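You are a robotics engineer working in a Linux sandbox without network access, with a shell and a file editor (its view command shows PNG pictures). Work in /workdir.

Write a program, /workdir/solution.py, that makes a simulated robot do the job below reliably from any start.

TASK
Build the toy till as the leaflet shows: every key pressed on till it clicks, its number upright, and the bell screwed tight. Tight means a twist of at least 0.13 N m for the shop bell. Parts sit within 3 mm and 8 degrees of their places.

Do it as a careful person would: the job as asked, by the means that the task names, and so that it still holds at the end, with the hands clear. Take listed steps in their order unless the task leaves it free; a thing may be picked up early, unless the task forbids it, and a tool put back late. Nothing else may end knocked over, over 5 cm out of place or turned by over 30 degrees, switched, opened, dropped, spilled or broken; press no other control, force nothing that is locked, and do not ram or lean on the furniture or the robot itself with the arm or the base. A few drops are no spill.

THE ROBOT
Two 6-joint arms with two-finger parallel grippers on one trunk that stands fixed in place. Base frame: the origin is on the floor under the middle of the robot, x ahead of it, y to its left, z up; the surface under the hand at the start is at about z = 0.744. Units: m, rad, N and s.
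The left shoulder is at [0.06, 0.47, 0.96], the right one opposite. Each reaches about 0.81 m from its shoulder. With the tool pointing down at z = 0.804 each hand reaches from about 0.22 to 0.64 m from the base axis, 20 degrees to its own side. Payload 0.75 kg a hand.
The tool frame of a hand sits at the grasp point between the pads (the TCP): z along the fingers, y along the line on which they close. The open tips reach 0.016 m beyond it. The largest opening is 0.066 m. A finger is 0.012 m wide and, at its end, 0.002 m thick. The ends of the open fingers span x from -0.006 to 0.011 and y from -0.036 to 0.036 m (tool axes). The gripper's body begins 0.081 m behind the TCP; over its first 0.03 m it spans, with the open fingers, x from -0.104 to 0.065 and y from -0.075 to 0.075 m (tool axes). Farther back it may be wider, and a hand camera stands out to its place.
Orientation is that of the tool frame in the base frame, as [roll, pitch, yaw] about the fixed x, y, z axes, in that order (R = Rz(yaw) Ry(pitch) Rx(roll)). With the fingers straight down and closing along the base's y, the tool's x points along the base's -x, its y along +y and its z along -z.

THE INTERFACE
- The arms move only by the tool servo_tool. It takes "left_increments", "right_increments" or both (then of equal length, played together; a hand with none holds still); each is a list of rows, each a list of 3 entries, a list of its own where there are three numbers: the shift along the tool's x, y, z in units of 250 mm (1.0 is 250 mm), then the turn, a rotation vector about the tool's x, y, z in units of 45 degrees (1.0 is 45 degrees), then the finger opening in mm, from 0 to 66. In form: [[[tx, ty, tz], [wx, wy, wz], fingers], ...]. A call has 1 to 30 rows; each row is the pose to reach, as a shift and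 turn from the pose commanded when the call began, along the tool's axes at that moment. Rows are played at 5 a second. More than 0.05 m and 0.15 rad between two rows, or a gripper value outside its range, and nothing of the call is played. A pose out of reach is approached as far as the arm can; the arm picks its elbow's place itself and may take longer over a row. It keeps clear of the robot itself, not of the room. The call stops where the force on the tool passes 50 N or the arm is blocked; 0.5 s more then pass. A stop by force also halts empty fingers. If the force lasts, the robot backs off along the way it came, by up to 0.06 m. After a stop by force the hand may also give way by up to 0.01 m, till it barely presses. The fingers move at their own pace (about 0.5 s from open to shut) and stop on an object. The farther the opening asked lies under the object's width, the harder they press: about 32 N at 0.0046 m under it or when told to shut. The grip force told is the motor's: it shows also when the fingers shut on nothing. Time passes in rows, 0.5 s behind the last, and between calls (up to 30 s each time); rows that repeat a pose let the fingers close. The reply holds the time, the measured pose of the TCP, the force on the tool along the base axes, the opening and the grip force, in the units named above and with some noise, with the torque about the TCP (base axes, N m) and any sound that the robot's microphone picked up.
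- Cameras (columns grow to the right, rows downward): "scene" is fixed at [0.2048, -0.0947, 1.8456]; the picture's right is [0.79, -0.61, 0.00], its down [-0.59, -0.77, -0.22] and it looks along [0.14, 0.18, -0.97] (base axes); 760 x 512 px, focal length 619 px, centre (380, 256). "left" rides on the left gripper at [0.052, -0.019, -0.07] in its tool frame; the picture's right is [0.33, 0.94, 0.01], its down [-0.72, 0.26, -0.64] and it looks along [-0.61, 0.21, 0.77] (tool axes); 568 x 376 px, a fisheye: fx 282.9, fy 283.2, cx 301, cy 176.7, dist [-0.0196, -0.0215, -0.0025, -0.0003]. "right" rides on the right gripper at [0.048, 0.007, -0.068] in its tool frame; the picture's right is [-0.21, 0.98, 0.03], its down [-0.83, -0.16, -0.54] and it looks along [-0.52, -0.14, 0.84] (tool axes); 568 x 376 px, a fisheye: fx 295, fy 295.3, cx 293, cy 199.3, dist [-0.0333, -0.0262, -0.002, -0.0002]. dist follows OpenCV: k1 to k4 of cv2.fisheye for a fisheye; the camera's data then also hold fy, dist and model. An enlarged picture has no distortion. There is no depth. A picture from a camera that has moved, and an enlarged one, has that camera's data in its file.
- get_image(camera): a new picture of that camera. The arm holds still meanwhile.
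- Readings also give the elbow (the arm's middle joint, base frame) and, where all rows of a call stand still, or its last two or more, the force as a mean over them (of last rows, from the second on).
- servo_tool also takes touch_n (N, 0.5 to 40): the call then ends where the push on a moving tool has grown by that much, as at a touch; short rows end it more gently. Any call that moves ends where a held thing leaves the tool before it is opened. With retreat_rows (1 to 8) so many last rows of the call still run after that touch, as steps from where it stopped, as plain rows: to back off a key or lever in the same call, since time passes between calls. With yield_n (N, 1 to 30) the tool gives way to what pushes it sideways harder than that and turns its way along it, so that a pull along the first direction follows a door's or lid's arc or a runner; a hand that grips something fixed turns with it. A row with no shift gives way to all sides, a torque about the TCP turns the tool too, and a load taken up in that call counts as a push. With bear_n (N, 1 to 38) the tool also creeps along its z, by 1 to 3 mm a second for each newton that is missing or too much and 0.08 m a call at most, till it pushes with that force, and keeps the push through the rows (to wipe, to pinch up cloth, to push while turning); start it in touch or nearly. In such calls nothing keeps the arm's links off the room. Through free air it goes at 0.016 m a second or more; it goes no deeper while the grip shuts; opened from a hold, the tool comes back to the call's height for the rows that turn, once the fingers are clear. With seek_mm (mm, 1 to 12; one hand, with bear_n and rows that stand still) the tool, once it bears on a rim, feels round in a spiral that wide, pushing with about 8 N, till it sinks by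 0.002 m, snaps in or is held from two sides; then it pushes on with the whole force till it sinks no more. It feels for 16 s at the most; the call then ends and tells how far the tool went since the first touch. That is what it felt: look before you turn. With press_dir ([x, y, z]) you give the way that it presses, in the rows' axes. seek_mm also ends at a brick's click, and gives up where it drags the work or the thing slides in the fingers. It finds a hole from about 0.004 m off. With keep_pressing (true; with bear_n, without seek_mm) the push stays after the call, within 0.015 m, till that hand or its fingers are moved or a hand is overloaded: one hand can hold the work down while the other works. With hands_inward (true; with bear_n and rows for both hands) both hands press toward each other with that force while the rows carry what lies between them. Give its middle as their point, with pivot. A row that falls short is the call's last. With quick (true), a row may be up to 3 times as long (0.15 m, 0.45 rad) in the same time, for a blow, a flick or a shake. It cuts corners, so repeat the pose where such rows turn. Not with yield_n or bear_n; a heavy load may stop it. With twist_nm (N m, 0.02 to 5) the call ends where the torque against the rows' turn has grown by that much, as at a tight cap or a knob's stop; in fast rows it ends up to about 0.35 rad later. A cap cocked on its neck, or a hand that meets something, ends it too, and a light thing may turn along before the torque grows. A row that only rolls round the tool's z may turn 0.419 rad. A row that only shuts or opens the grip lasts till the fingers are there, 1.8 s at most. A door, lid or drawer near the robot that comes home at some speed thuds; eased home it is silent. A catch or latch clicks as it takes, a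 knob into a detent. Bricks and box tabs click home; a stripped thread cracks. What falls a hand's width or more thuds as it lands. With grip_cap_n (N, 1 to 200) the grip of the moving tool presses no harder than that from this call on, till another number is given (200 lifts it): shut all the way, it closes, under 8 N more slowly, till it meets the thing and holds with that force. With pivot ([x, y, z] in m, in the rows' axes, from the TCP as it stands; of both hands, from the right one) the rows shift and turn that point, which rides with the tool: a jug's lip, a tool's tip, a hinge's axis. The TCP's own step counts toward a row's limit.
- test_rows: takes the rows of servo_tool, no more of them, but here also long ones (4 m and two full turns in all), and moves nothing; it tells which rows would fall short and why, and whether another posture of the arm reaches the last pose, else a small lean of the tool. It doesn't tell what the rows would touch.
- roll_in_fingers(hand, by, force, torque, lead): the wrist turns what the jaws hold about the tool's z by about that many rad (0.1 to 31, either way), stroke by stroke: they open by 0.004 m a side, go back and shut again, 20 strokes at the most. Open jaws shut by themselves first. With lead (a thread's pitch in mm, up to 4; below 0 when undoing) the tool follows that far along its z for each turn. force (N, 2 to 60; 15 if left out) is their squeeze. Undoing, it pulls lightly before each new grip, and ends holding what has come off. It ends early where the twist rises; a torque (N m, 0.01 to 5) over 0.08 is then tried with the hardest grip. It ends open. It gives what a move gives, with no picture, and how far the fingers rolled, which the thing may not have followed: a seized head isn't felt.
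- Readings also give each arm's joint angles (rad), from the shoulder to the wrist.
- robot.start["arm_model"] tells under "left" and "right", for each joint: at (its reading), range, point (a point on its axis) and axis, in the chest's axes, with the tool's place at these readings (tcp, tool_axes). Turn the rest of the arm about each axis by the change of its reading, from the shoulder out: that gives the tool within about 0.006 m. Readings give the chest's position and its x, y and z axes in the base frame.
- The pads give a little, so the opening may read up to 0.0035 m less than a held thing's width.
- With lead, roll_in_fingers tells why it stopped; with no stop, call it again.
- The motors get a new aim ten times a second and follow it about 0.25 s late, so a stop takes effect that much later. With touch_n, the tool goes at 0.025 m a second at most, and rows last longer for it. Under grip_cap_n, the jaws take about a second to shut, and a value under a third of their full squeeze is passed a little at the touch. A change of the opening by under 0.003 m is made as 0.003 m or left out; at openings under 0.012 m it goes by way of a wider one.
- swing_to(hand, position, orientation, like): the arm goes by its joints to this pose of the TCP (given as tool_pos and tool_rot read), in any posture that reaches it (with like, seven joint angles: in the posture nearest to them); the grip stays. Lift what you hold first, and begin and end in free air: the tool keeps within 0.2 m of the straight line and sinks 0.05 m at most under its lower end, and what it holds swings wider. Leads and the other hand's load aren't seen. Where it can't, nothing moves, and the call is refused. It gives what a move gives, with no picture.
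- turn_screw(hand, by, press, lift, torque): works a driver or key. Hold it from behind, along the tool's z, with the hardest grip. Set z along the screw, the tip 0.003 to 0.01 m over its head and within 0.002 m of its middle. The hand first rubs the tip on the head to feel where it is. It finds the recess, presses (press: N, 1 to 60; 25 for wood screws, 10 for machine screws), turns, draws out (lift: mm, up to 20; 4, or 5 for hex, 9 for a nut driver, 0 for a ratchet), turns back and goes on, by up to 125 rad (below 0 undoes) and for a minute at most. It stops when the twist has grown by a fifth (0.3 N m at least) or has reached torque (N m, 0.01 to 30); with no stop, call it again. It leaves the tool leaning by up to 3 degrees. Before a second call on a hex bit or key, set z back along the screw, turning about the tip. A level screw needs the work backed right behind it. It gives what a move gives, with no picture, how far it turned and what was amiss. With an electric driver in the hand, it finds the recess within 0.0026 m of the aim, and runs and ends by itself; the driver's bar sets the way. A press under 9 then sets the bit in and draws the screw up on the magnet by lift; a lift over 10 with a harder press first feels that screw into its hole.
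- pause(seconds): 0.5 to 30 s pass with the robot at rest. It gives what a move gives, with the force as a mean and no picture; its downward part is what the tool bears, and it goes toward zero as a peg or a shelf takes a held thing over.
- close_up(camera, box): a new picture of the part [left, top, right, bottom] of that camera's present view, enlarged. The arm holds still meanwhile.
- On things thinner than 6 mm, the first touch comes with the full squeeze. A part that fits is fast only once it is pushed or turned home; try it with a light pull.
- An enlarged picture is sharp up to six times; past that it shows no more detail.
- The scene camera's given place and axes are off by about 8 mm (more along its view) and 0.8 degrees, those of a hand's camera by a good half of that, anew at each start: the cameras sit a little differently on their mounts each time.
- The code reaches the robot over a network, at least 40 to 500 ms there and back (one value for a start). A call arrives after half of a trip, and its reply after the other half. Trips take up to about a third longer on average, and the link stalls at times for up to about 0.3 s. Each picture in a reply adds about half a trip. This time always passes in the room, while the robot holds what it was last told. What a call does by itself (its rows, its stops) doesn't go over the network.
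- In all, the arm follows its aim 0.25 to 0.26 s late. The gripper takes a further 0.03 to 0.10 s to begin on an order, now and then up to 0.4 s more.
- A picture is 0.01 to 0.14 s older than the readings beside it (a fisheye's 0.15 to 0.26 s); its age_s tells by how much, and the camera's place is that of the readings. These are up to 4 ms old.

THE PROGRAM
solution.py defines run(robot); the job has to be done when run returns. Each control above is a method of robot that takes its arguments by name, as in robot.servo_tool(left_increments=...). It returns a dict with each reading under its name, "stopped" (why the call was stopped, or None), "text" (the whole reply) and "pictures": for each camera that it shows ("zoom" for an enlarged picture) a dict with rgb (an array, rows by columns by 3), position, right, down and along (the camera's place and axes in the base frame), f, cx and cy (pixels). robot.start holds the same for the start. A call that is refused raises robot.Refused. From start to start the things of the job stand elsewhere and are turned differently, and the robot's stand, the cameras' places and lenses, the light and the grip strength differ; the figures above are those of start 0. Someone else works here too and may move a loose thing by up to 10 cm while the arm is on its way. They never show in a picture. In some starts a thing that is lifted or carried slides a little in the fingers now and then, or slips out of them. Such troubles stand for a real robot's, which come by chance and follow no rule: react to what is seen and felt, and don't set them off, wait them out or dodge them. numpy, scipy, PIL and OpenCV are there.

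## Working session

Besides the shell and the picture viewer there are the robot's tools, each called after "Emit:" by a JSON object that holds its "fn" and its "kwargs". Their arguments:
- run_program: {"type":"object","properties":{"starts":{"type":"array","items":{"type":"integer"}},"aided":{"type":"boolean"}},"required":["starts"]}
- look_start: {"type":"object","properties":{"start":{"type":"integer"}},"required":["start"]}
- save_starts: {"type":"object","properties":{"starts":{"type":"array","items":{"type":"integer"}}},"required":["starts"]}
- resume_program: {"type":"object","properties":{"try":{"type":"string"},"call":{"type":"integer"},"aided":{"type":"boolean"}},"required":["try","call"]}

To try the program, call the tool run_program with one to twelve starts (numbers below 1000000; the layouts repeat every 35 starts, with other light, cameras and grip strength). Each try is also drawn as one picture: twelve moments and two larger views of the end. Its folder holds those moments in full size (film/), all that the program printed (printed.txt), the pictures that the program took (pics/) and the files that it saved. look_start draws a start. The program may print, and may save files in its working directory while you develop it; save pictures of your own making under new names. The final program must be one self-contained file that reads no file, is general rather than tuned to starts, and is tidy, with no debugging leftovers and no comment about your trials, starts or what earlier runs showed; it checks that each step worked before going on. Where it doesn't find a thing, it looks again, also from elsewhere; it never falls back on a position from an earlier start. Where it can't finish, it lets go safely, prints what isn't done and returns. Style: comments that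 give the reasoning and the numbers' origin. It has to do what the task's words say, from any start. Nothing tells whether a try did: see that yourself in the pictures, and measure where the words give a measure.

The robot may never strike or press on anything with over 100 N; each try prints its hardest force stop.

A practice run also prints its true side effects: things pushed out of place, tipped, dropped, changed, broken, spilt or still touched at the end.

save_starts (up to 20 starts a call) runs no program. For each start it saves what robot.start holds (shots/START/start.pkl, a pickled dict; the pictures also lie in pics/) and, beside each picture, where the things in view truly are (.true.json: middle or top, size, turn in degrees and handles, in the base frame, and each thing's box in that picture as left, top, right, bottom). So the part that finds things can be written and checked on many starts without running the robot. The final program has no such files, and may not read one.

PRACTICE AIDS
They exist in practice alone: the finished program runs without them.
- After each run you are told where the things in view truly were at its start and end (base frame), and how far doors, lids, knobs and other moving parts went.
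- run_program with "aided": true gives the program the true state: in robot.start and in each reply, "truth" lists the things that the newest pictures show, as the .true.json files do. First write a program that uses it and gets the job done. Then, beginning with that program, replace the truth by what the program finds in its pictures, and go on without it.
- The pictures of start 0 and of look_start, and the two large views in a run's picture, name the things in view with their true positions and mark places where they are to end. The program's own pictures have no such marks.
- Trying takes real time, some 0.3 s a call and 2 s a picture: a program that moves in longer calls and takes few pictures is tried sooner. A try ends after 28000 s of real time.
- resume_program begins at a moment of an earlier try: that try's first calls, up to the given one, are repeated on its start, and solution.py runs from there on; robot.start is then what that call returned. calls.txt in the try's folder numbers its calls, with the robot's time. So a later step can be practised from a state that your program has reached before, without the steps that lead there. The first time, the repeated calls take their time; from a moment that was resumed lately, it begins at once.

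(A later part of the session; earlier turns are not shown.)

View /tmp/a.png

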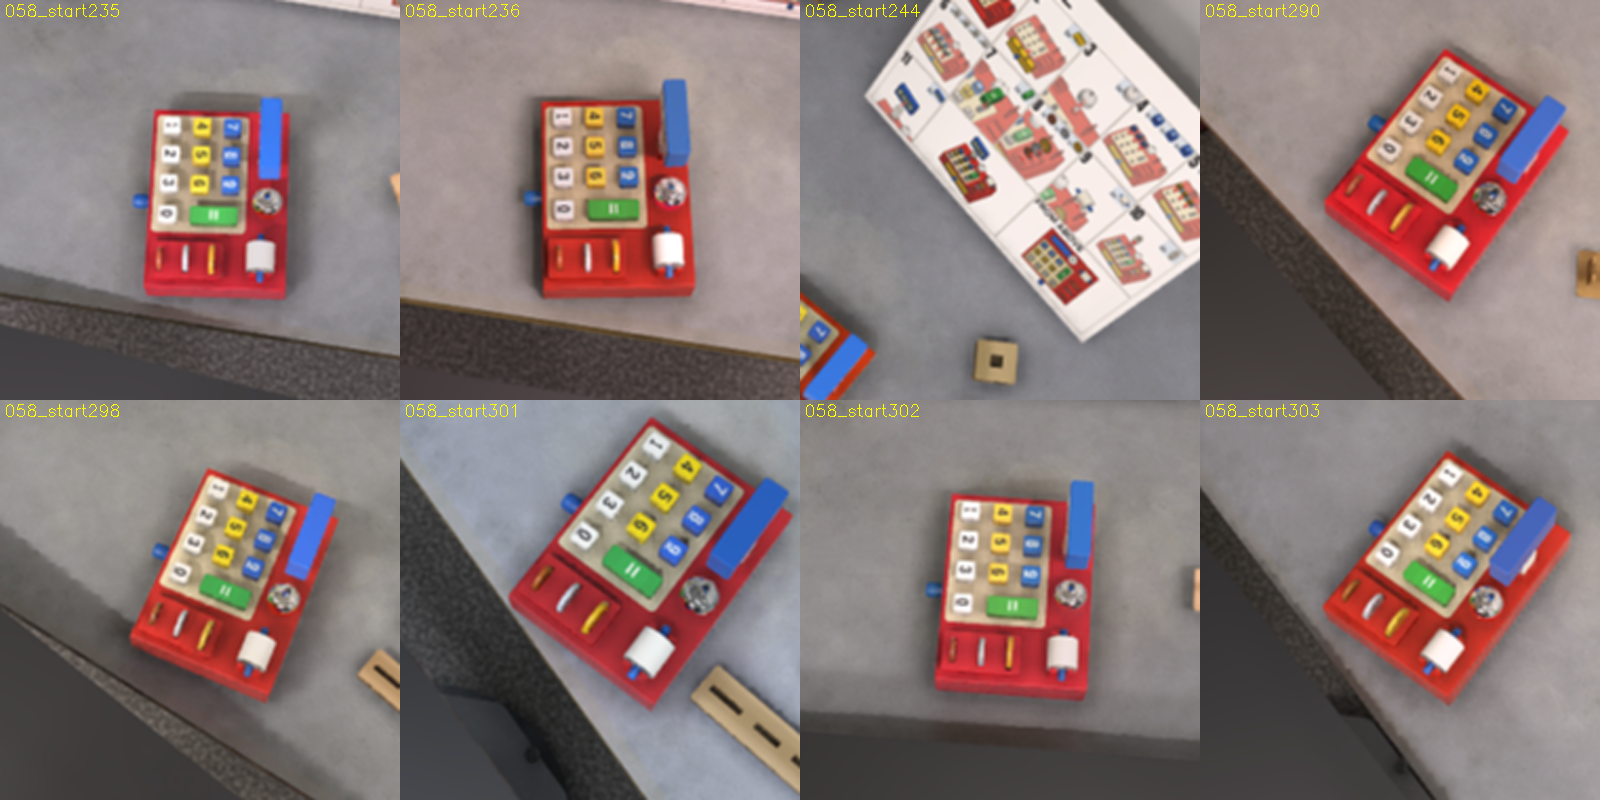

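Emit:
{"fn": "run_program", "kwargs": {"starts": [293,295,313,309,294,288,292,283]}}

```text
start 293: the program ran to its end; ended at 1301 s after 943 calls; force stops 0; side effects: none; picture: runs/059_start293/film.png
truly, at the start (base frame, m): till body middle [0.532, -0.012, 0.776], turned 98.0 degrees; cash insert middle [0.557, 0.322, 0.752], turned -65.0 degrees; display post middle [0.619, -0.271, 0.769], turned -12.0 degrees; price display middle [0.38, -0.153, 0.756], turned -38.0 degrees; paper roll middle [0.351, -0.017, 0.751], turned 26.0 degrees; gold play coin middle [0.331, -0.272, 0.756], turned 93.0 degrees; silver play coin middle [0.336, -0.373, 0.754], turned 93.0 degrees; brown play coin middle [0.334, -0.324, 0.752], turned 93.0 degrees; number five key middle [0.259, 0.219, 0.742], turned -158.0 degrees; number seven key middle [0.57, 0.166, 0.742], turned -130.0 degrees; number two key middle [0.306, 0.062, 0.742], turned 40.0 degrees; number nine key middle [0.401, 0.348, 0.742], turned 16.0 degrees; number one key middle [0.254, 0.376, 0.742], turned 138.0 degrees; number zero key middle [0.424, 0.223, 0.742], turned -72.0 degrees; number eight key middle [0.293, 0.242, 0.742], turned 93.0 degrees; number three key middle [0.353, 0.286, 0.742], turned -94.0 degrees
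truly, at the end (base frame, m): till body middle [0.366, 0.023, 0.776], turned -165.0 degrees; cash insert middle [0.356, 0.06, 0.759], turned -165.0 degrees; display post middle [0.433, -0.026, 0.824], turned 15.0 degrees; price display middle [0.432, -0.026, 0.867], turned -165.0 degrees; paper roll middle [0.299, -0.053, 0.809], turned -164.0 degrees; gold play coin middle [0.281, 0.005, 0.806], turned -165.0 degrees; silver play coin middle [0.274, 0.036, 0.804], turned -165.0 degrees; brown play coin middle [0.265, 0.067, 0.802], turned -165.0 degrees; number five key middle [0.41, 0.059, 0.796], turned -165.0 degrees; number seven key middle [0.457, 0.032, 0.796], turned -165.0 degrees; number two key middle [0.4, 0.097, 0.796], turned -165.0 degrees; number nine key middle [0.383, 0.012, 0.796], turned -165.0 degrees; number one key middle [0.437, 0.107, 0.796], turned -165.0 degrees; number zero key middle [0.323, 0.076, 0.796], turned -165.0 degrees; number eight key middle [0.42, 0.022, 0.796], turned -165.0 degrees; number three key middle [0.363, 0.087, 0.796], turned -165.0 degrees
bell: tightened with 0.25 N m
The till is built.

start 295: the program ran to its end; ended at 1386 s after 1049 calls; force stops 0; side effects: none; picture: runs/059_start295/film.png
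truly, at the start (base frame, m): till body middle [0.538, -0.064, 0.77], turned -112.0 degrees; cash insert middle [0.595, 0.354, 0.749], turned -6.0 degrees; display post middle [0.685, 0.13, 0.764], turned -42.0 degrees; price display middle [0.746, -0.362, 0.752], turned -41.0 degrees; paper roll middle [0.437, -0.243, 0.748], turned 163.0 degrees; gold play coin middle [0.438, -0.432, 0.753], turned 78.0 degrees; silver play coin middle [0.456, -0.345, 0.751], turned 78.0 degrees; brown play coin middle [0.447, -0.389, 0.749], turned 78.0 degrees; number five key middle [0.324, 0.007, 0.741], turned -133.0 degrees; number seven key middle [0.406, 0.366, 0.741], turned -31.0 degrees; number two key middle [0.435, 0.241, 0.741], turned -71.0 degrees; number nine key middle [0.401, 0.212, 0.741], turned 80.0 degrees; number one key middle [0.425, 0.02, 0.741], turned 128.0 degrees; number zero key middle [0.586, 0.125, 0.741], turned 141.0 degrees; number eight key middle [0.39, 0.054, 0.741], turned 18.0 degrees; number three key middle [0.655, 0.207, 0.741], turned -116.0 degrees
truly, at the end (base frame, m): till body middle [0.387, -0.019, 0.77], turned -153.0 degrees; cash insert middle [0.373, 0.01, 0.755], turned -153.0 degrees; display post middle [0.453, -0.05, 0.812], turned -63.0 degrees; price display middle [0.453, -0.05, 0.85], turned -153.0 degrees; paper roll middle [0.344, -0.096, 0.799], turned 27.0 degrees; gold play coin middle [0.318, -0.05, 0.796], turned 27.0 degrees; silver play coin middle [0.307, -0.025, 0.794], turned -153.0 degrees; brown play coin middle [0.294, 0.001, 0.793], turned 26.0 degrees; number five key middle [0.418, 0.019, 0.788], turned -154.0 degrees; number seven key middle [0.463, 0.004, 0.788], turned -153.0 degrees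; number two key middle [0.403, 0.049, 0.788], turned -153.0 degrees; number nine key middle [0.403, -0.026, 0.788], turned -153.0 degrees; number one key middle [0.433, 0.065, 0.788], turned -153.0 degrees; number zero key middle [0.341, 0.018, 0.788], turned -153.0 degrees; number eight key middle [0.433, -0.011, 0.788], turned -153.0 degrees; number three key middle [0.373, 0.034, 0.788], turned -153.0 degrees
the bell doesn't go into its seat
bell: tightened with 0.22 N m
the fingers don't get down beside the key 4
The till is built.

start 313: the program ran to its end; ended at 1417 s after 1003 calls; force stops 0; side effects: none; picture: runs/059_start313/film.png
truly, at the start (base frame, m): till body middle [0.466, 0.087, 0.777], turned 94.0 degrees; cash insert middle [0.522, 0.346, 0.756], turned -93.0 degrees; display post middle [0.613, -0.192, 0.771], turned -172.0 degrees; price display middle [0.254, -0.227, 0.759], turned -162.0 degrees; paper roll middle [0.329, -0.349, 0.755], turned 147.0 degrees; gold play coin middle [0.344, -0.163, 0.76], turned 81.0 degrees; silver play coin middle [0.332, -0.251, 0.758], turned 82.0 degrees; brown play coin middle [0.338, -0.208, 0.756], turned 82.0 degrees; number five key middle [0.728, 0.328, 0.747], turned -77.0 degrees; number seven key middle [0.244, 0.439, 0.747], turned 145.0 degrees; number two key middle [0.341, 0.13, 0.747], turned -12.0 degrees; number nine key middle [0.573, 0.222, 0.747], turned 109.0 degrees; number one key middle [0.231, 0.172, 0.747], turned -5.0 degrees; number zero key middle [0.374, 0.238, 0.747], turned 133.0 degrees; number eight key middle [0.246, 0.491, 0.747], turned -64.0 degrees; number three key middle [0.422, 0.323, 0.747], turned -95.0 degrees
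truly, at the end (base frame, m): till body middle [0.367, 0.038, 0.777], turned -166.0 degrees; cash insert middle [0.359, 0.07, 0.762], turned -166.0 degrees; display post middle [0.425, -0.006, 0.819], turned -165.0 degrees; price display middle [0.425, -0.006, 0.857], turned -165.0 degrees; paper roll middle [0.308, -0.027, 0.806], turned 14.0 degrees; gold play coin middle [0.292, 0.022, 0.803], turned -166.0 degrees; silver play coin middle [0.287, 0.05, 0.801], turned -166.0 degrees; brown play coin middle [0.278, 0.077, 0.8], turned -166.0 degrees; number five key middle [0.405, 0.069, 0.794], turned -166.0 degrees; number seven key middle [0.447, 0.045, 0.794], turned -166.0 degrees; number two key middle [0.397, 0.102, 0.794], turned -166.0 degrees; number nine key middle [0.381, 0.028, 0.794], turned -166.0 degrees; number one key middle [0.43, 0.11, 0.794], turned -166.0 degrees; number zero key middle [0.33, 0.085, 0.794], turned -166.0 degrees; number eight key middle [0.414, 0.036, 0.794], turned -167.0 degrees; number three key middle [0.364, 0.094, 0.794], turned -166.0 degrees
bell: tightened with 0.20 N m
The till is built.

start 309: the program ran to its end; ended at 663 s after 430 calls; force stops 0; side effects: none; picture: runs/059_start309/film.png
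truly, at the start (base frame, m): till body middle [0.561, -0.237, 0.776], turned -88.0 degrees; cash insert middle [0.586, -0.001, 0.753], turned 11.0 degrees; display post middle [0.623, -0.601, 0.77], turned -79.0 degrees; price display middle [0.336, -0.361, 0.756], turned -152.0 degrees; paper roll middle [0.364, -0.272, 0.751], turned 143.0 degrees; gold play coin middle [0.354, -0.54, 0.757], turned 76.0 degrees; silver play coin middle [0.377, -0.442, 0.755], turned 76.0 degrees; brown play coin middle [0.365, -0.492, 0.753], turned 76.0 degrees; number five key middle [0.423, 0.063, 0.743], turned 25.0 degrees; number seven key middle [0.404, -0.214, 0.743], turned 60.0 degrees; number two key middle [0.427, -0.33, 0.743], turned -64.0 degrees; number nine key middle [0.359, -0.162, 0.743], turned -20.0 degrees; number one key middle [0.377, 0.215, 0.743], turned 118.0 degrees; number zero key middle [0.315, -0.108, 0.743], turned 46.0 degrees; number eight key middle [0.532, 0.179, 0.743], turned -147.0 degrees; number three key middle [0.404, -0.038, 0.743], turned -66.0 degrees
truly, at the end (base frame, m): till body middle [0.393, -0.06, 0.776], turned -165.0 degrees; cash insert middle [0.746, -0.59, 0.753], turned -60.0 degrees; display post middle [0.623, -0.601, 0.77], turned -79.0 degrees; price display middle [0.336, -0.361, 0.756], turned -152.0 degrees; paper roll middle [0.428, -0.68, 0.752], turned 150.0 degrees; gold play coin middle [0.354, -0.54, 0.757], turned 76.0 degrees; silver play coin middle [0.377, -0.442, 0.755], turned 76.0 degrees; brown play coin middle [0.365, -0.492, 0.753], turned 76.0 degrees; number five key middle [0.445, -0.529, 0.743], turned 120.0 degrees; number seven key middle [0.355, -0.632, 0.743], turned 90.0 degrees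; number two key middle [0.484, -0.505, 0.743], turned -119.0 degrees; number nine key middle [0.5, -0.608, 0.743], turned -150.0 degrees; number one key middle [0.377, 0.215, 0.743], turned 118.0 degrees; number zero key middle [0.516, -0.537, 0.743], turned 30.0 degrees; number eight key middle [0.532, 0.179, 0.743], turned -147.0 degrees; number three key middle [0.428, -0.483, 0.743], turned -150.0 degrees
no hand can take the drawer from where it lies
no hand can take the drawer from where it lies
no hand can take the drawer from where it lies
no hand can take the drawer from where it lies
no hand can take the drawer from where it lies
Stopped: no hand can take the drawer from where it lies. Not done: drawer, bell, key 7, key 8, key 9, key 4, key 5, key 6, key 1, key 2, key 3, key 0, key total, brown coin, silver coin, gold coin, roll, post, display

start 294: the program ran to its end; ended at 917 s after 592 calls; force stops 0; side effects: none; picture: runs/059_start294/film.png
truly, at the start (base frame, m): till body middle [0.554, -0.013, 0.779], turned -83.0 degrees; cash insert middle [0.523, 0.238, 0.757], turned 171.0 degrees; display post middle [0.457, -0.386, 0.773], turned -26.0 degrees; price display middle [0.327, -0.317, 0.76], turned -118.0 degrees; paper roll middle [0.391, -0.076, 0.756], turned -48.0 degrees; gold play coin middle [0.387, -0.221, 0.761], turned 90.0 degrees; silver play coin middle [0.392, -0.314, 0.759], turned 93.0 degrees; brown play coin middle [0.39, -0.268, 0.757], turned 93.0 degrees; number five key middle [0.248, 0.411, 0.748], turned -16.0 degrees; number seven key middle [0.352, 0.032, 0.748], turned -22.0 degrees; number two key middle [0.366, 0.339, 0.748], turned -4.0 degrees; number nine key middle [0.29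, 0.232, 0.748], turned -76.0 degrees; number one key middle [0.421, 0.028, 0.748], turned -35.0 degrees; number zero key middle [0.536, 0.124, 0.748], turned 61.0 degrees; number eight key middle [0.268, 0.112, 0.748], turned -140.0 degrees; number three key middle [0.459, 0.447, 0.748], turned 145.0 degrees
truly, at the end (base frame, m): till body middle [0.608, 0.158, 0.779], turned -119.0 degrees; cash insert middle [0.483, 0.236, 0.758], turned -120.0 degrees; display post middle [0.457, -0.386, 0.773], turned -26.0 degrees; price display middle [0.327, -0.317, 0.76], turned -118.0 degrees; paper roll middle [0.307, -0.212, 0.756], turned -120.0 degrees; gold play coin middle [0.387, -0.221, 0.761], turned 90.0 degrees; silver play coin middle [0.392, -0.314, 0.759], turned 93.0 degrees; brown play coin middle [0.39, -0.268, 0.757], turned 93.0 degrees; number five key middle [0.248, 0.411, 0.748], turned -16.0 degrees; number seven key middle [0.404, -0.504, 0.748], turned -120.0 degrees; number two key middle [0.366, 0.339, 0.748], turned -4.0 degrees; number nine key middle [0.29, 0.232, 0.748], turned -76.0 degrees; number one key middle [0.352, 0.506, 0.748], turned 90.0 degrees; number zero key middle [0.416, 0.504, 0.748], turned -1.0 degrees; number eight key middle [0.383, 0.44, 0.748], turned -31.0 degrees; number three key middle [0.459, 0.447, 0.748], turned 145.0 degrees
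the drawer sits askew in the fingers
the drawer is not seen in its seat
the till is not seen where it was
something lies where the drawer was to be set down
no hand can take the drawer from where it lies
no hand can take the drawer from where it lies
no hand can take the drawer from where it lies
no hand can take the drawer from where it lies
no hand can take the drawer from where it lies
Stopped: no hand can take the drawer from where it lies. Not done: drawer, bell, key 7, key 8, key 9, key 4, key 5, key 6, key 1, key 2, key 3, key 0, key total, brown coin, silver coin, gold coin, roll, post, display

start 288: the program ran to its end; ended at 1471 s after 1021 calls; force stops 0; side effects: none; picture: runs/059_start288/film.png
truly, at the start (base frame, m): till body middle [0.598, -0.096, 0.783], turned -69.0 degrees; cash insert middle [0.577, 0.301, 0.76], turned -165.0 degrees; display post middle [0.38, -0.157, 0.777], turned 24.0 degrees; price display middle [0.328, -0.277, 0.763], turned 108.0 degrees; paper roll middle [0.612, -0.407, 0.758], turned 0.0 degrees; gold play coin middle [0.42, -0.418, 0.764], turned -76.0 degrees; silver play coin middle [0.395, -0.32, 0.762], turned -76.0 degrees; brown play coin middle [0.408, -0.37, 0.76], turned 104.0 degrees; number five key middle [0.308, 0.069, 0.75], turned 85.0 degrees; number seven key middle [0.466, 0.205, 0.75], turned -82.0 degrees; number two key middle [0.428, 0.007, 0.75], turned -4.0 degrees; number nine key middle [0.322, 0.167, 0.75], turned -89.0 degrees; number one key middle [0.394, 0.069, 0.75], turned 62.0 degrees; number zero key middle [0.46, 0.312, 0.75], turned 95.0 degrees; number eight key middle [0.478, 0.099, 0.75], turned -157.0 degrees; number three key middle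 [0.437, -0.074, 0.75], turned 16.0 degrees
truly, at the end (base frame, m): till body middle [0.412, -0.023, 0.783], turned -152.0 degrees; cash insert middle [0.394, 0.01, 0.766], turned -152.0 degrees; display post middle [0.488, -0.055, 0.832], turned 118.0 degrees; price display middle [0.488, -0.056, 0.875], turned -152.0 degrees; paper roll middle [0.365, -0.112, 0.817], turned 28.0 degrees; gold play coin middle [0.335, -0.06, 0.814], turned 28.0 degrees; silver play coin middle [0.319, -0.032, 0.811], turned -152.0 degrees; brown play coin middle [0.303, -0.004, 0.809], turned -152.0 degrees; number five key middle [0.446, 0.022, 0.803], turned -152.0 degrees; number seven key middle [0.498, 0.006, 0.803], turned -152.0 degrees; number two key middle [0.428, 0.056, 0.803], turned -152.0 degrees; number nine key middle [0.43, -0.031, 0.803], turned -152.0 degrees; number one key middle [0.462, 0.074, 0.803], turned -152.0 degrees; number zero key middle [0.358, 0.018, 0.803], turned -152.0 degrees; number eight key middle [0.464, -0.012, 0.803], turned -152.0 degrees; number three key middle [0.394, 0.038, 0.803], turned -152.0 degrees
bell: tightened with 0.22 N m
The till is built.

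start 292: the program ran to its end; ended at 1902 s after 1134 calls; force stops 0; side effects: none; picture: runs/059_start292/film.png
truly, at the start (base frame, m): till body middle [0.493, -0.055, 0.784], turned -96.0 degrees; cash insert middle [0.433, 0.226, 0.761], turned -175.0 degrees; display post middle [0.229, -0.197, 0.778], turned 17.0 degrees; price display middle [0.541, -0.34, 0.764], turned 121.0 degrees; paper roll middle [0.248, 0.033, 0.76], turned -176.0 degrees; gold play coin middle [0.309, -0.26, 0.765], turned 83.0 degrees; silver play coin middle [0.297, -0.359, 0.763], turned 83.0 degrees; brown play coin middle [0.303, -0.311, 0.761], turned -94.0 degrees; number five key middle [0.344, 0.081, 0.751], turned 13.0 degrees; number seven key middle [0.568, 0.233, 0.751], turned -13.0 degrees; number two key middle [0.334, -0.072, 0.751], turned -170.0 degrees; number nine key middle [0.605, 0.308, 0.751], turned -159.0 degrees; number one key middle [0.238, -0.025, 0.751], turned -144.0 degrees; number zero key middle [0.229, -0.101, 0.751], turned 171.0 degrees; number eight key middle [0.338, 0.36, 0.751], turned -91.0 degrees; number three key middle [0.418, 0.108, 0.751], turned -32.0 degrees
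truly, at the end (base frame, m): till body middle [0.376, 0.016, 0.784], turned -166.0 degrees; cash insert middle [0.368, 0.052, 0.767], turned -166.0 degrees; display post middle [0.441, -0.034, 0.832], turned 15.0 degrees; price display middle [0.441, -0.034, 0.874], turned -166.0 degrees; paper roll middle [0.311, -0.058, 0.817], turned -165.0 degrees; gold play coin middle [0.294, -0.001, 0.814], turned 15.0 degrees; silver play coin middle [0.285, 0.03, 0.812], turned -166.0 degrees; brown play coin middle [0.277, 0.06, 0.81], turned 14.0 degrees; number five key middle [0.42, 0.051, 0.804], turned -166.0 degrees; number seven key middle [0.466, 0.024, 0.804], turned -165.0 degrees; number two key middle [0.41, 0.088, 0.804], turned -166.0 degrees; number nine key middle [0.392, 0.004, 0.804], turned -165.0 degrees; number one key middle [0.447, 0.097, 0.804], turned -166.0 degrees; number zero key middle [0.334, 0.068, 0.804], turned -166.0 degrees; number eight key middle [0.429, 0.014, 0.804], turned -166.0 degrees; number three key middle [0.373, 0.078, 0.804], turned -166.0 degrees
the till could not be carried to its site
bell: tightened with 0.21 N m
The till is built.

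start 283: the program ran to its end; ended at 1343 s after 1063 calls; force stops 0; side effects: none; picture: runs/059_start283/film.png
truly, at the start (base frame, m): till body middle [0.505, -0.094, 0.786], turned 174.0 degrees; cash insert middle [0.537, 0.28, 0.762], turned 3.0 degrees; display post middle [0.52, -0.525, 0.78], turned -148.0 degrees; price display middle [0.473, -0.431, 0.766], turned -23.0 degrees; paper roll middle [0.256, -0.153, 0.761], turned 152.0 degrees; gold play coin middle [0.265, -0.504, 0.766], turned 84.0 degrees; silver play coin middle [0.274, -0.403, 0.764], turned 85.0 degrees; brown play coin middle [0.27, -0.455, 0.762], turned -96.0 degrees; number five key middle [0.264, 0.102, 0.752], turned -89.0 degrees; number seven key middle [0.343, 0.079, 0.752], turned 64.0 degrees; number two key middle [0.39, 0.202, 0.752], turned 112.0 degrees; number nine key middle [0.334, 0.239, 0.752], turned -32.0 degrees; number one key middle [0.394, 0.037, 0.752], turned -90.0 degrees; number zero key middle [0.454, 0.046, 0.752], turned -166.0 degrees; number eight key middle [0.396, 0.332, 0.752], turned 23.0 degrees; number three key middle [0.402, 0.092, 0.752], turned 28.0 degrees
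truly, at the end (base frame, m): till body middle [0.386, 0.006, 0.786], turned -166.0 degrees; cash insert middle [0.378, 0.043, 0.769], turned -166.0 degrees; display post middle [0.451, -0.045, 0.835], turned -166.0 degrees; price display middle [0.451, -0.046, 0.878], turned -166.0 degrees; paper roll middle [0.318, -0.069, 0.819], turned 14.0 degrees; gold play coin middle [0.301, -0.011, 0.816], turned 14.0 degrees; silver play coin middle [0.294, 0.021, 0.814], turned -167.0 degrees; brown play coin middle [0.285, 0.052, 0.812], turned 14.0 degrees; number five key middle [0.431, 0.041, 0.806], turned -166.0 degrees; number seven key middle [0.478, 0.012, 0.806], turned -166.0 degrees; number two key middle [0.422, 0.079, 0.806], turned -167.0 degrees; number nine key middle [0.402, -0.006, 0.806], turned -166.0 degrees; number one key middle [0.459, 0.088, 0.806], turned -166.0 degrees; number zero key middle [0.344, 0.06, 0.806], turned -167.0 degrees; number eight key middle [0.44, 0.003, 0.806], turned -167.0 degrees; number three key middle [0.384, 0.07, 0.806], turned -166.0 degrees
bell: tightened with 0.23 N m
The till is built.
```

```bash
cd /workdir; cat dev/ends.py; ls runs/058_start244/film
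```

```text
import sys,glob,cv2,numpy as np
ims=[]
for d in sorted(glob.glob(f'/workdir/runs/{sys.argv[1]}*')):
    f=sorted(glob.glob(d+'/film/*.png'))[-1]; im=cv2.imread(f)
    h=cv2.cvtColor(im,cv2.COLOR_BGR2HSV); red=((h[...,0]<6)|(h[...,0]>172))&(h[...,1]>150)&(h[...,2]>70)
    s=cv2.blur(np.float32(red),(70,70)); y,x=np.unravel_index(s.argmax(),s.shape)
    c=cv2.getRectSubPix(im,(190,190),(float(x)-8,float(y)-12)); c=cv2.resize(c,(400,400),interpolation=cv2.INTER_CUBIC)
    cv2.putText(c,d.split('/')[-1],(4,16),0,0.55,(0,255,255),1); ims.append(c)
while len(ims)%4: ims.append(ims[0]*0)
cv2.imwrite('/tmp/a.png',np.vstack([np.hstack(ims[i:i+4]) for i in range(0,len(ims),4)]))
00_0s.png
01_33s.png
02_79s.png
03_115s.png
04_194s.png
05_272s.png
06_424s.png
07_589s.png
08_728s.png
09_854s.png
10_1056s.png
11_1216s.png
```

```bash
cd /workdir && ls runs | grep 059 && wc -l src/*.py && cat runs/059_start309/printed.txt && echo ------ && cat runs/059_start294/printed.txt && ls runs/059_start294
```

```text
059_start283
059_start288
059_start292
059_start293
059_start294
059_start295
059_start309
059_start313
   109 src/a_head.py
    99 src/b_models.py
   129 src/b_parts.py
   195 src/c_vision.py
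   106 src/d_kin.py
   214 src/e_arm.py
   310 src/f_find.py
   346 src/g_cell.py
   224 src/h_plan.py
   364 src/i_hand.py
   346 src/j_build.py
  2442 total
no hand can take the drawer from where it lies
no hand can take the drawer from where it lies
no hand can take the drawer from where it lies
no hand can take the drawer from where it lies
no hand can take the drawer from where it lies
Stopped: no hand can take the drawer from where it lies. Not done: drawer, bell, key 7, key 8, key 9, key 4, key 5, key 6, key 1, key 2, key 3, key 0, key total, brown coin, silver coin, gold coin, roll, post, display
------
the drawer sits askew in the fingers
the drawer is not seen in its seat
the till is not seen where it was
something lies where the drawer was to be set down
no hand can take the drawer from where it lies
no hand can take the drawer from where it lies
no hand can take the drawer from where it lies
no hand can take the drawer from where it lies
no hand can take the drawer from where it lies
Stopped: no hand can take the drawer from where it lies. Not done: drawer, bell, key 7, key 8, key 9, key 4, key 5, key 6, key 1, key 2, key 3, key 0, key total, brown coin, silver coin, gold coin, roll, post, display
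calls.txt
film
film.png
pics
printed.txt
solution.py
```

```bash
cd /workdir && cat src/h_plan.py
```

```text
# ---------------------------------------------------------------- planning grasps and places

LEEWAY = 5 * MM                                      # between each open finger and the part
REGRASP = 2.5                                        # the cost of setting a part down and taking it anew
DRAWN = 64 * MM                                      # the drawer stands out this far when the hand lets go of it
RUN_UP = 78 * MM                                     # and so much farther, a little askew, when the hand begins to feed it in
THREAD = 5 * MM                                      # the bell stands this high before it is screwed
STRAY, STRAY_TURN = 0.022, 9 * DEG                   # the drawer may push the till this far off its site; from farther it is brought back
STOPOVERS = [(0.27, 0)] + [(x, side * y) for side in (1, -1) for x, y in ((0.27, 0.13), (0.38, 0.16), (0.36, 0.32), (0.42, 0.5))]


def askew(tools):
    """Each tool pose turned and leant about its fingertips; the closing fingers then bring the part into line."""
    tips = tools[:, :3, 3] + tools[:, :3, :3] @ FINGERTIP
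    for yaw, lean in itertools.product((0, -20 * DEG, 20 * DEG), np.array([0, -3, 3, -12, 12, -22, 22]) * DEG):
        leant = tools.copy()
        leant[:, :3, :3] = Rz(yaw) @ Rotation.from_rotvec(np.cross(Z, tools[:, :3, 1]) * lean).as_matrix() @ tools[:, :3, :3]
        leant[:, :3, 3] = tips - leant[:, :3, :3] @ FINGERTIP + Z * abs(lean) * 0.015
        yield leant, 15 * yaw ** 2 + 25 * lean ** 2


class Planner(Cell):
    """Chooses hands, grasps and places by their costs. Hands always come and go straight up and down."""

    def __init__(self, robot):
        super().__init__(robot)
        self.site, self.route = None, []             # where the till is built, and its poses on the way there

    def obstacles(self, part, price=np.inf):
        """Maps of heights, each with what it costs to dip into it: known things, the clutter, the towers, and their nearness."""
        known = self.heights([part] + self.pieces * (part is self.till))         # no piece is left in the till's way
        clutter = self.clutter.copy()
        if part.pose is not None:                    # right beside a part, the views can't tell how high things are
            stamp(clutter, part.pose[:3, 3] + circle(part.radius + 0.02, 0), self.table)
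        return [(cv2.dilate(known, disc(2 * MM)), price), (cv2.dilate(known, disc(6 * MM)), 0.4), (clutter, 4.0),
                (self.towers, 4.0), (cv2.dilate(self.towers, disc(0.016)), 1.0)]

    @staticmethod
    def crowding(arm, tools, openings, obstacles):
        """The cost of what the hand would touch, or nearly, at each of these poses."""
        cost = np.zeros(len(tools))
        for opening in np.unique(openings):
            some, hull = openings == opening, arm.hull(min(opening, OPEN))
            clouds = np.float32(hull @ tools[some, :3, :3].transpose(0, 2, 1) + tools[some, None, :3, 3])
            low, cells = clouds[..., 2] - np.interp(hull[:, 2], [-0.03, 0.01], [4 * MM, -MM]), cells_of(clouds)
            cost[some] = sum(np.where(np.any(low < heights[cells], 1), price, 0) for heights, price in obstacles)
        return cost

    def holds(self, arm, part, poses, obstacles, seating=False, grasps=None, loosely=False):
        """The cost of each grasp, and the tool's pose for it, with the part at each of these poses (all the same way up)."""
        spare = -MM if grasps else MM if loosely else 6 * MM            # a plan leaves room for the part to sit a little otherwise
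        grasps, widths = grasps or (part.grasps, part.widths)
        local = (part.twins[:, None] @ grasps).reshape(-1, 4, 4)
        up = poses[0, 2, :3] @ local[:, :3, :3]
        tilt = np.arccos(np.clip(-up[:, 2], -1, 1))
        # The bell is turned by the wrist, so there the tool must be upright. Elsewhere a tilt only makes aiming harder.
        usable = np.flatnonzero((tilt < (3 if seating and part.name == "bell" else 55) * DEG) & (np.abs(up[:, 1]) < 0.3))
        if seating and part.name == "drawer":        # the camera must face the till without leaning on it, and see it between wide fingers
            usable = usable[(local[usable, 1, 0] < -0.5) & (local[usable, 1, 2] > -0.3) & (widths[usable % len(grasps)] == widths.max())]
        if part.name in SLOTS and (seating or part.pose is None or abs(part.pose[2, 1]) < 0.5):      # only a flat coin goes by its rim
            usable = usable[widths[usable % len(grasps)] == widths.min()]
        which = usable % len(grasps)
        bias = (tilt[usable] / ((24 if seating else 45) * DEG)) ** 2 + 20 * up[usable, 1] ** 2
        if seating:                                  # the camera sees more of the till when it looks inward
            on_till = part.place @ local[usable]
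            bias += 0.4 + 3 * np.sum(on_till[:, :2, 0] * on_till[:, :2, 3], 1)
        plain = (poses[:, None] @ local[usable]).reshape(-1, 4, 4)
        slot = (np.arange(len(poses))[:, None] * len(grasps) + which).ravel()
        openings = np.tile(widths[which], len(poses)) + LEEWAY * (1 if seating else 4 if loosely else 2)
        best, best_tools = np.full(len(poses) * len(grasps), np.inf), np.zeros((len(poses) * len(grasps), 4, 4))
        for tools, extra in askew(plain) if loosely and len(plain) else [(plain, 0)]:
            cost = arm.strain(tools, spare) * (1 + seating) + np.tile(bias, len(poses)) + extra
            ok = np.flatnonzero(np.isfinite(cost))
            cost[ok] += self.crowding(arm, tools[ok], openings[ok], obstacles)
            cost += sum(2.0 * (tools[:, :3, 0] @ T[:3, 0] > 0.85) * (norm((tools - T)[:, :2, 3]) < 0.05) for T in part.tried)
            if arm.part is part:                     # a hand that is nearly there had better not turn to a twin pose
                cost += (norm((tools - arm.tool)[:, :3, 3]) < 0.06) * (1 - tools[:, :3, 0] @ arm.tool[:3, 0])
            better = np.flatnonzero(cost < best[slot])
            better = better[np.argsort(-cost[better])]
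            best[slot[better]], best_tools[slot[better]] = cost[better], tools[better]
        return best.reshape(len(poses), -1), best_tools.reshape(len(poses), -1, 4, 4)

    def stations(self, part):
        """A part's first and last pose, in the till's frame, as the hand seats it. The drawer and the bell have a way to go from there."""
        ways = {"drawer": [-Y * (DRAWN + RUN_UP), -Y * DRAWN], "bell": [Z * THREAD]}.get(part.name, [0])
        return np.array([shifted(part.place, way * self.scale) for way in ways])

    def seat_of(self, part):
        return self.till.pose @ self.stations(part)[-1]

    def footprint(self, site, margin=0.0, part=None):
        """The corners of the table that a part must leave to the till; till the drawer is in, with room for that and a finger in front."""
        drawer = self.parts["drawer"]
        front = -100 if drawer.on or part is drawer else -225
        return apply(site, ring(220 * self.scale + 2 * margin / MM, (82 - front) * self.scale + 2 * margin / MM, 0, 0,
                                0, (82 + front) / 2 * self.scale) * MM)

    def swept(self):
        """Points round the ground that the till passes over on the way to its site, with 1 cm to spare."""
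        return np.vstack([apply(T, self.till.points * 1.1) for T in self.route])

    def room_for(self, part):
        """The map of how far it is to the nearest thing, to the table's edge, and to the ground that the till needs."""
        free = stamp(np.uint8(self.floor & (self.heights([part]) < self.table + MM)), self.swept(), 0)
        return cv2.distanceTransform(stamp(free, self.footprint(self.route[-1], 0, part), 0), cv2.DIST_L2, 5) * CELL

    def lying(self, part, R):
        """Poses on free table, in twelve yaws, of the part turned by R: where it is, and on the roomiest spot near each handy point."""
        room, edges = self.room_for(part), edge_points(part.solids[:4])
        places = CORNER + np.argwhere(room[::4, ::4] > 0) * 4 * CELL
        spare = room[cells_of(places)] - norm((part.points @ R.T)[:, :2]).max()
        merit = np.minimum(spare, 0.045) + 2 * np.minimum(spare, 0.015)
        spots = [places[np.argmax(merit - 0.3 * norm(places - near))] for near in STOPOVERS]
        spots += [] if part.pose is None else [part.pose[:2, 3]]
        poses = [pose([*spot, self.table - (part.points @ R[2]).min()], Rz(yaw) @ R)
                 for spot in np.unique(spots, axis=0) for yaw in np.arange(12) * 30 * DEG]
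        return np.array([T for T in poses if room[cells_of(apply(T, edges))].min() > 0.014])

    def stopovers(self, part, obstacles):
        """Poses on free table, upright and, for a part that isn't, on its sides too; and each arm's holds on them."""
        ways = [] if part.name in SLOTS else [np.eye(3)]
        if abs(part.pose[2, 1]) > 0.5 if part.name in SLOTS else part.pose[2, 2] < 0.9:
            ways += [(rest @ S)[:3, :3] for rest, _ in part.rests[1:] for S in part.lookalikes]
        ways = [ways[k] for k in np.unique(np.round([R[2] for R in ways], 3) + 0.0, axis=0, return_index=True)[1]]
        groups = [poses for poses in (self.lying(part, R) for R in ways) if len(poses)]
        costs = [np.vstack([np.zeros((0, len(part.grasps)))] + [self.holds(arm, part, poses, obstacles)[0] for poses in groups])
                 for arm in self.arms.values()]
        return [T for poses in groups for T in poses], np.array(costs)

    def picks(self, part, obstacles):
        """For each arm and grasp, the cost of taking the part from where it lies and the tool's pose; and whether these are askew."""
        for loosely in (False, True):
            costs, tools = zip(*[self.holds(arm, part, part.pose[None], obstacles, loosely=loosely) for arm in self.arms.values()])
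            if np.isfinite(costs).any():
                break
        return np.vstack(costs), np.vstack(tools), loosely

    def movable(self, part):
        """Whether a part can be got out of the way. A coin is better left in its rack."""
        return part.pose is not None and part.name not in SLOTS and np.isfinite(self.picks(part, self.obstacles(part))[0]).any()

    def shielded(self, part, sites):
        """For each site, whether the till there (9 cm high with its parts, and with 1 cm to spare) bars every good grasp of a part."""
        costs, tools, _ = self.picks(part, [(self.towers, 4.0)])
        barred, half = np.ones(len(sites), bool), self.till.points[:, :2].max(0) + 0.01
        for k, grasp in np.argwhere(costs < costs.min() + 2):
            hull = apply(tools[k, grasp], self.arms[HANDS[k]].hull(part.widths[grasp] + 2 * LEEWAY))
            low = (hull[hull[:, 2] < self.table + 0.09, :2] - sites[barred, None, :2, 3]) @ sites[barred, :2, :2]
            barred[barred] = np.all(np.abs(low) < half, 2).any(1)
        return barred

    def plan(self, part, park=False):
        """The first leg of the part's cheapest way to its seat: arm, grip's width, tool's pose, and the stopover if any."""
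        arms, obstacles = list(self.arms.values()), self.obstacles(part)
        seats = (self.site if park else self.till.pose) @ self.stations(part)
        onward = np.array([self.holds(arm, part, seats, [] if park else obstacles, True)[0].max(0) for arm in arms])
        (pick, tools, loosely), stopover = self.picks(part, obstacles), None
        rest = direct = onward + 4 * REGRASP * loosely               # taken askew, it may stay so; on a stopover it rights itself
        if park:
            rest = direct = np.full_like(onward, np.inf)
            onward = onward.clip(0, 20)
        if np.min(pick + direct) > pick.min() + onward.min() + REGRASP:
            poses, costs = self.stopovers(part, obstacles)
            for _ in range((1 if park else 4) * bool(poses)):        # each round allows one more stopover on the way
                via = costs + np.min(costs + onward[:, None], (0, 2))[:, None] + REGRASP
                onward, rest = np.minimum(onward, via.min(1)), np.minimum(direct, via.min(1))
                k, grasp = np.unravel_index(np.argmin(pick + rest), pick.shape)
                stopover = poses[via[k, :, grasp].argmin()] if rest[k, grasp] < direct[k, grasp] else None
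        total = pick + rest
        k, grasp = np.unravel_index(total.argmin(), pick.shape)
        note("plan", part.name, arms[k].hand, pick[k, grasp], total.min(), tools[k, grasp], stopover)
        if np.isinf(total.min()):
            raise Trouble(f"no hand can take the {part} from where it lies")
        return arms[k], part.widths[grasp], tools[k, grasp], stopover

    def one_handed(self, part, sites, farther=0.0):
        """For each site, the cost of one hand's taking a part all the way to its seat, were that so much farther from the shoulder."""
        costs = []
        for arm, pick in zip(self.arms.values(), self.picks(part, [])[0].min(1)):
            seats = sites @ self.stations(part)[0]
            seats[:, :2, 3] += farther * unit(seats[:, :2, 3] - arm.chain.shoulder[:2])
            costs.append(pick + self.holds(arm, part, seats, [], part.name == "drawer")[0].min(1))
        return np.min(costs, 0)

    def sites(self):
        """Places for building the till, best first: on free table, and with every seat in reach of an upright hand."""
        poses = np.array([pose([x, y, self.table], Rz(yaw)) for x in np.arange(0.30, 0.53, 0.02)
                          for y in np.arange(-0.2, 0.21, 0.02) for yaw in np.arange(24) * 15 * DEG])
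        shoulders = np.array([arm.chain.shoulder[:2] for arm in self.arms.values()])[:, None]
        low, high = (f(self.footprint(np.eye(4), 0.012), 0) for f in (np.min, np.max))
        ground = np.array(list(itertools.product(*np.linspace(low[:2], high[:2], 20).T, [0], [1])))
        cells = cells_of(ground @ poses.transpose(0, 2, 1))
        # The till itself must stand on the table; the drawer in front of it had better be over the table too.
        blocked = np.maximum(self.heights([self.till, *self.pieces]), self.clutter) > self.table + MM
        cost = np.sum(2.0 * blocked[cells] + ~self.floor[cells] * np.where(ground[:, 1] > -0.09, 1, 0.05), 1)
        for part in self.pieces:
            hand_at = part.place[:, 3] - [0, 0.17 * (part.name == "drawer"), 0, 0]
            # An upright tool reaches 0.59 m from the shoulder, a tilted one 0.7 m.
            costs = (np.maximum(norm((poses @ hand_at)[:, :2] - shoulders) - 0.54, 0) / 0.07) ** 2
            costs += (np.maximum(0.27 - (poses @ hand_at)[:, 0], 0) / 0.03) ** 2              # near the robot's own plate
            if part.name in ("bell", "drawer"):
                costs *= 30 if part.name == "bell" else 3
            if part.pose is not None:
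                away = norm(part.pose[:2, 3] - shoulders)
                costs += (away > max(0.66, away.min())) * (30 if part.name in SLOTS else 2 * REGRASP)
                at = np.einsum("nji,nj->ni", poses[:, :2, :2], part.pose[:2, 3] - poses[:, :2, 3])
                in_the_way = norm(at - at.clip(low[:2], high[:2])) < part.radius
                cost += in_the_way * (100 if not self.movable(part) else 0.8 if part.name in STEMS else 1.6)
            cost += costs.min(0)
        cost += 0.3 * np.abs(wrap(np.arctan2(poses[:, 1, 0], poses[:, 0, 0]) - yaw_of(self.till.pose)))
        best = np.argsort(cost)[:600]
        poses, cost = poses[best], cost[best]
        for name in ("drawer", *SLOTS):              # there is nowhere to stand these for the other hand
            cost += self.one_handed(self.parts[name], poses).clip(0, 30)
        for name, yaw in itertools.product(SLOTS, (-STRAY_TURN, STRAY_TURN)):
            cost += 5 * np.isinf(self.one_handed(self.parts[name], poses @ pose(R=Rz(yaw)), STRAY))
        for part in self.loose:
            if not self.movable(part):
                cost += 10 * self.shielded(part, poses)
        note("site", poses[cost.argmin()], cost.min())
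        best = np.argsort(cost)[:150]
        return poses[best], cost[best]
```

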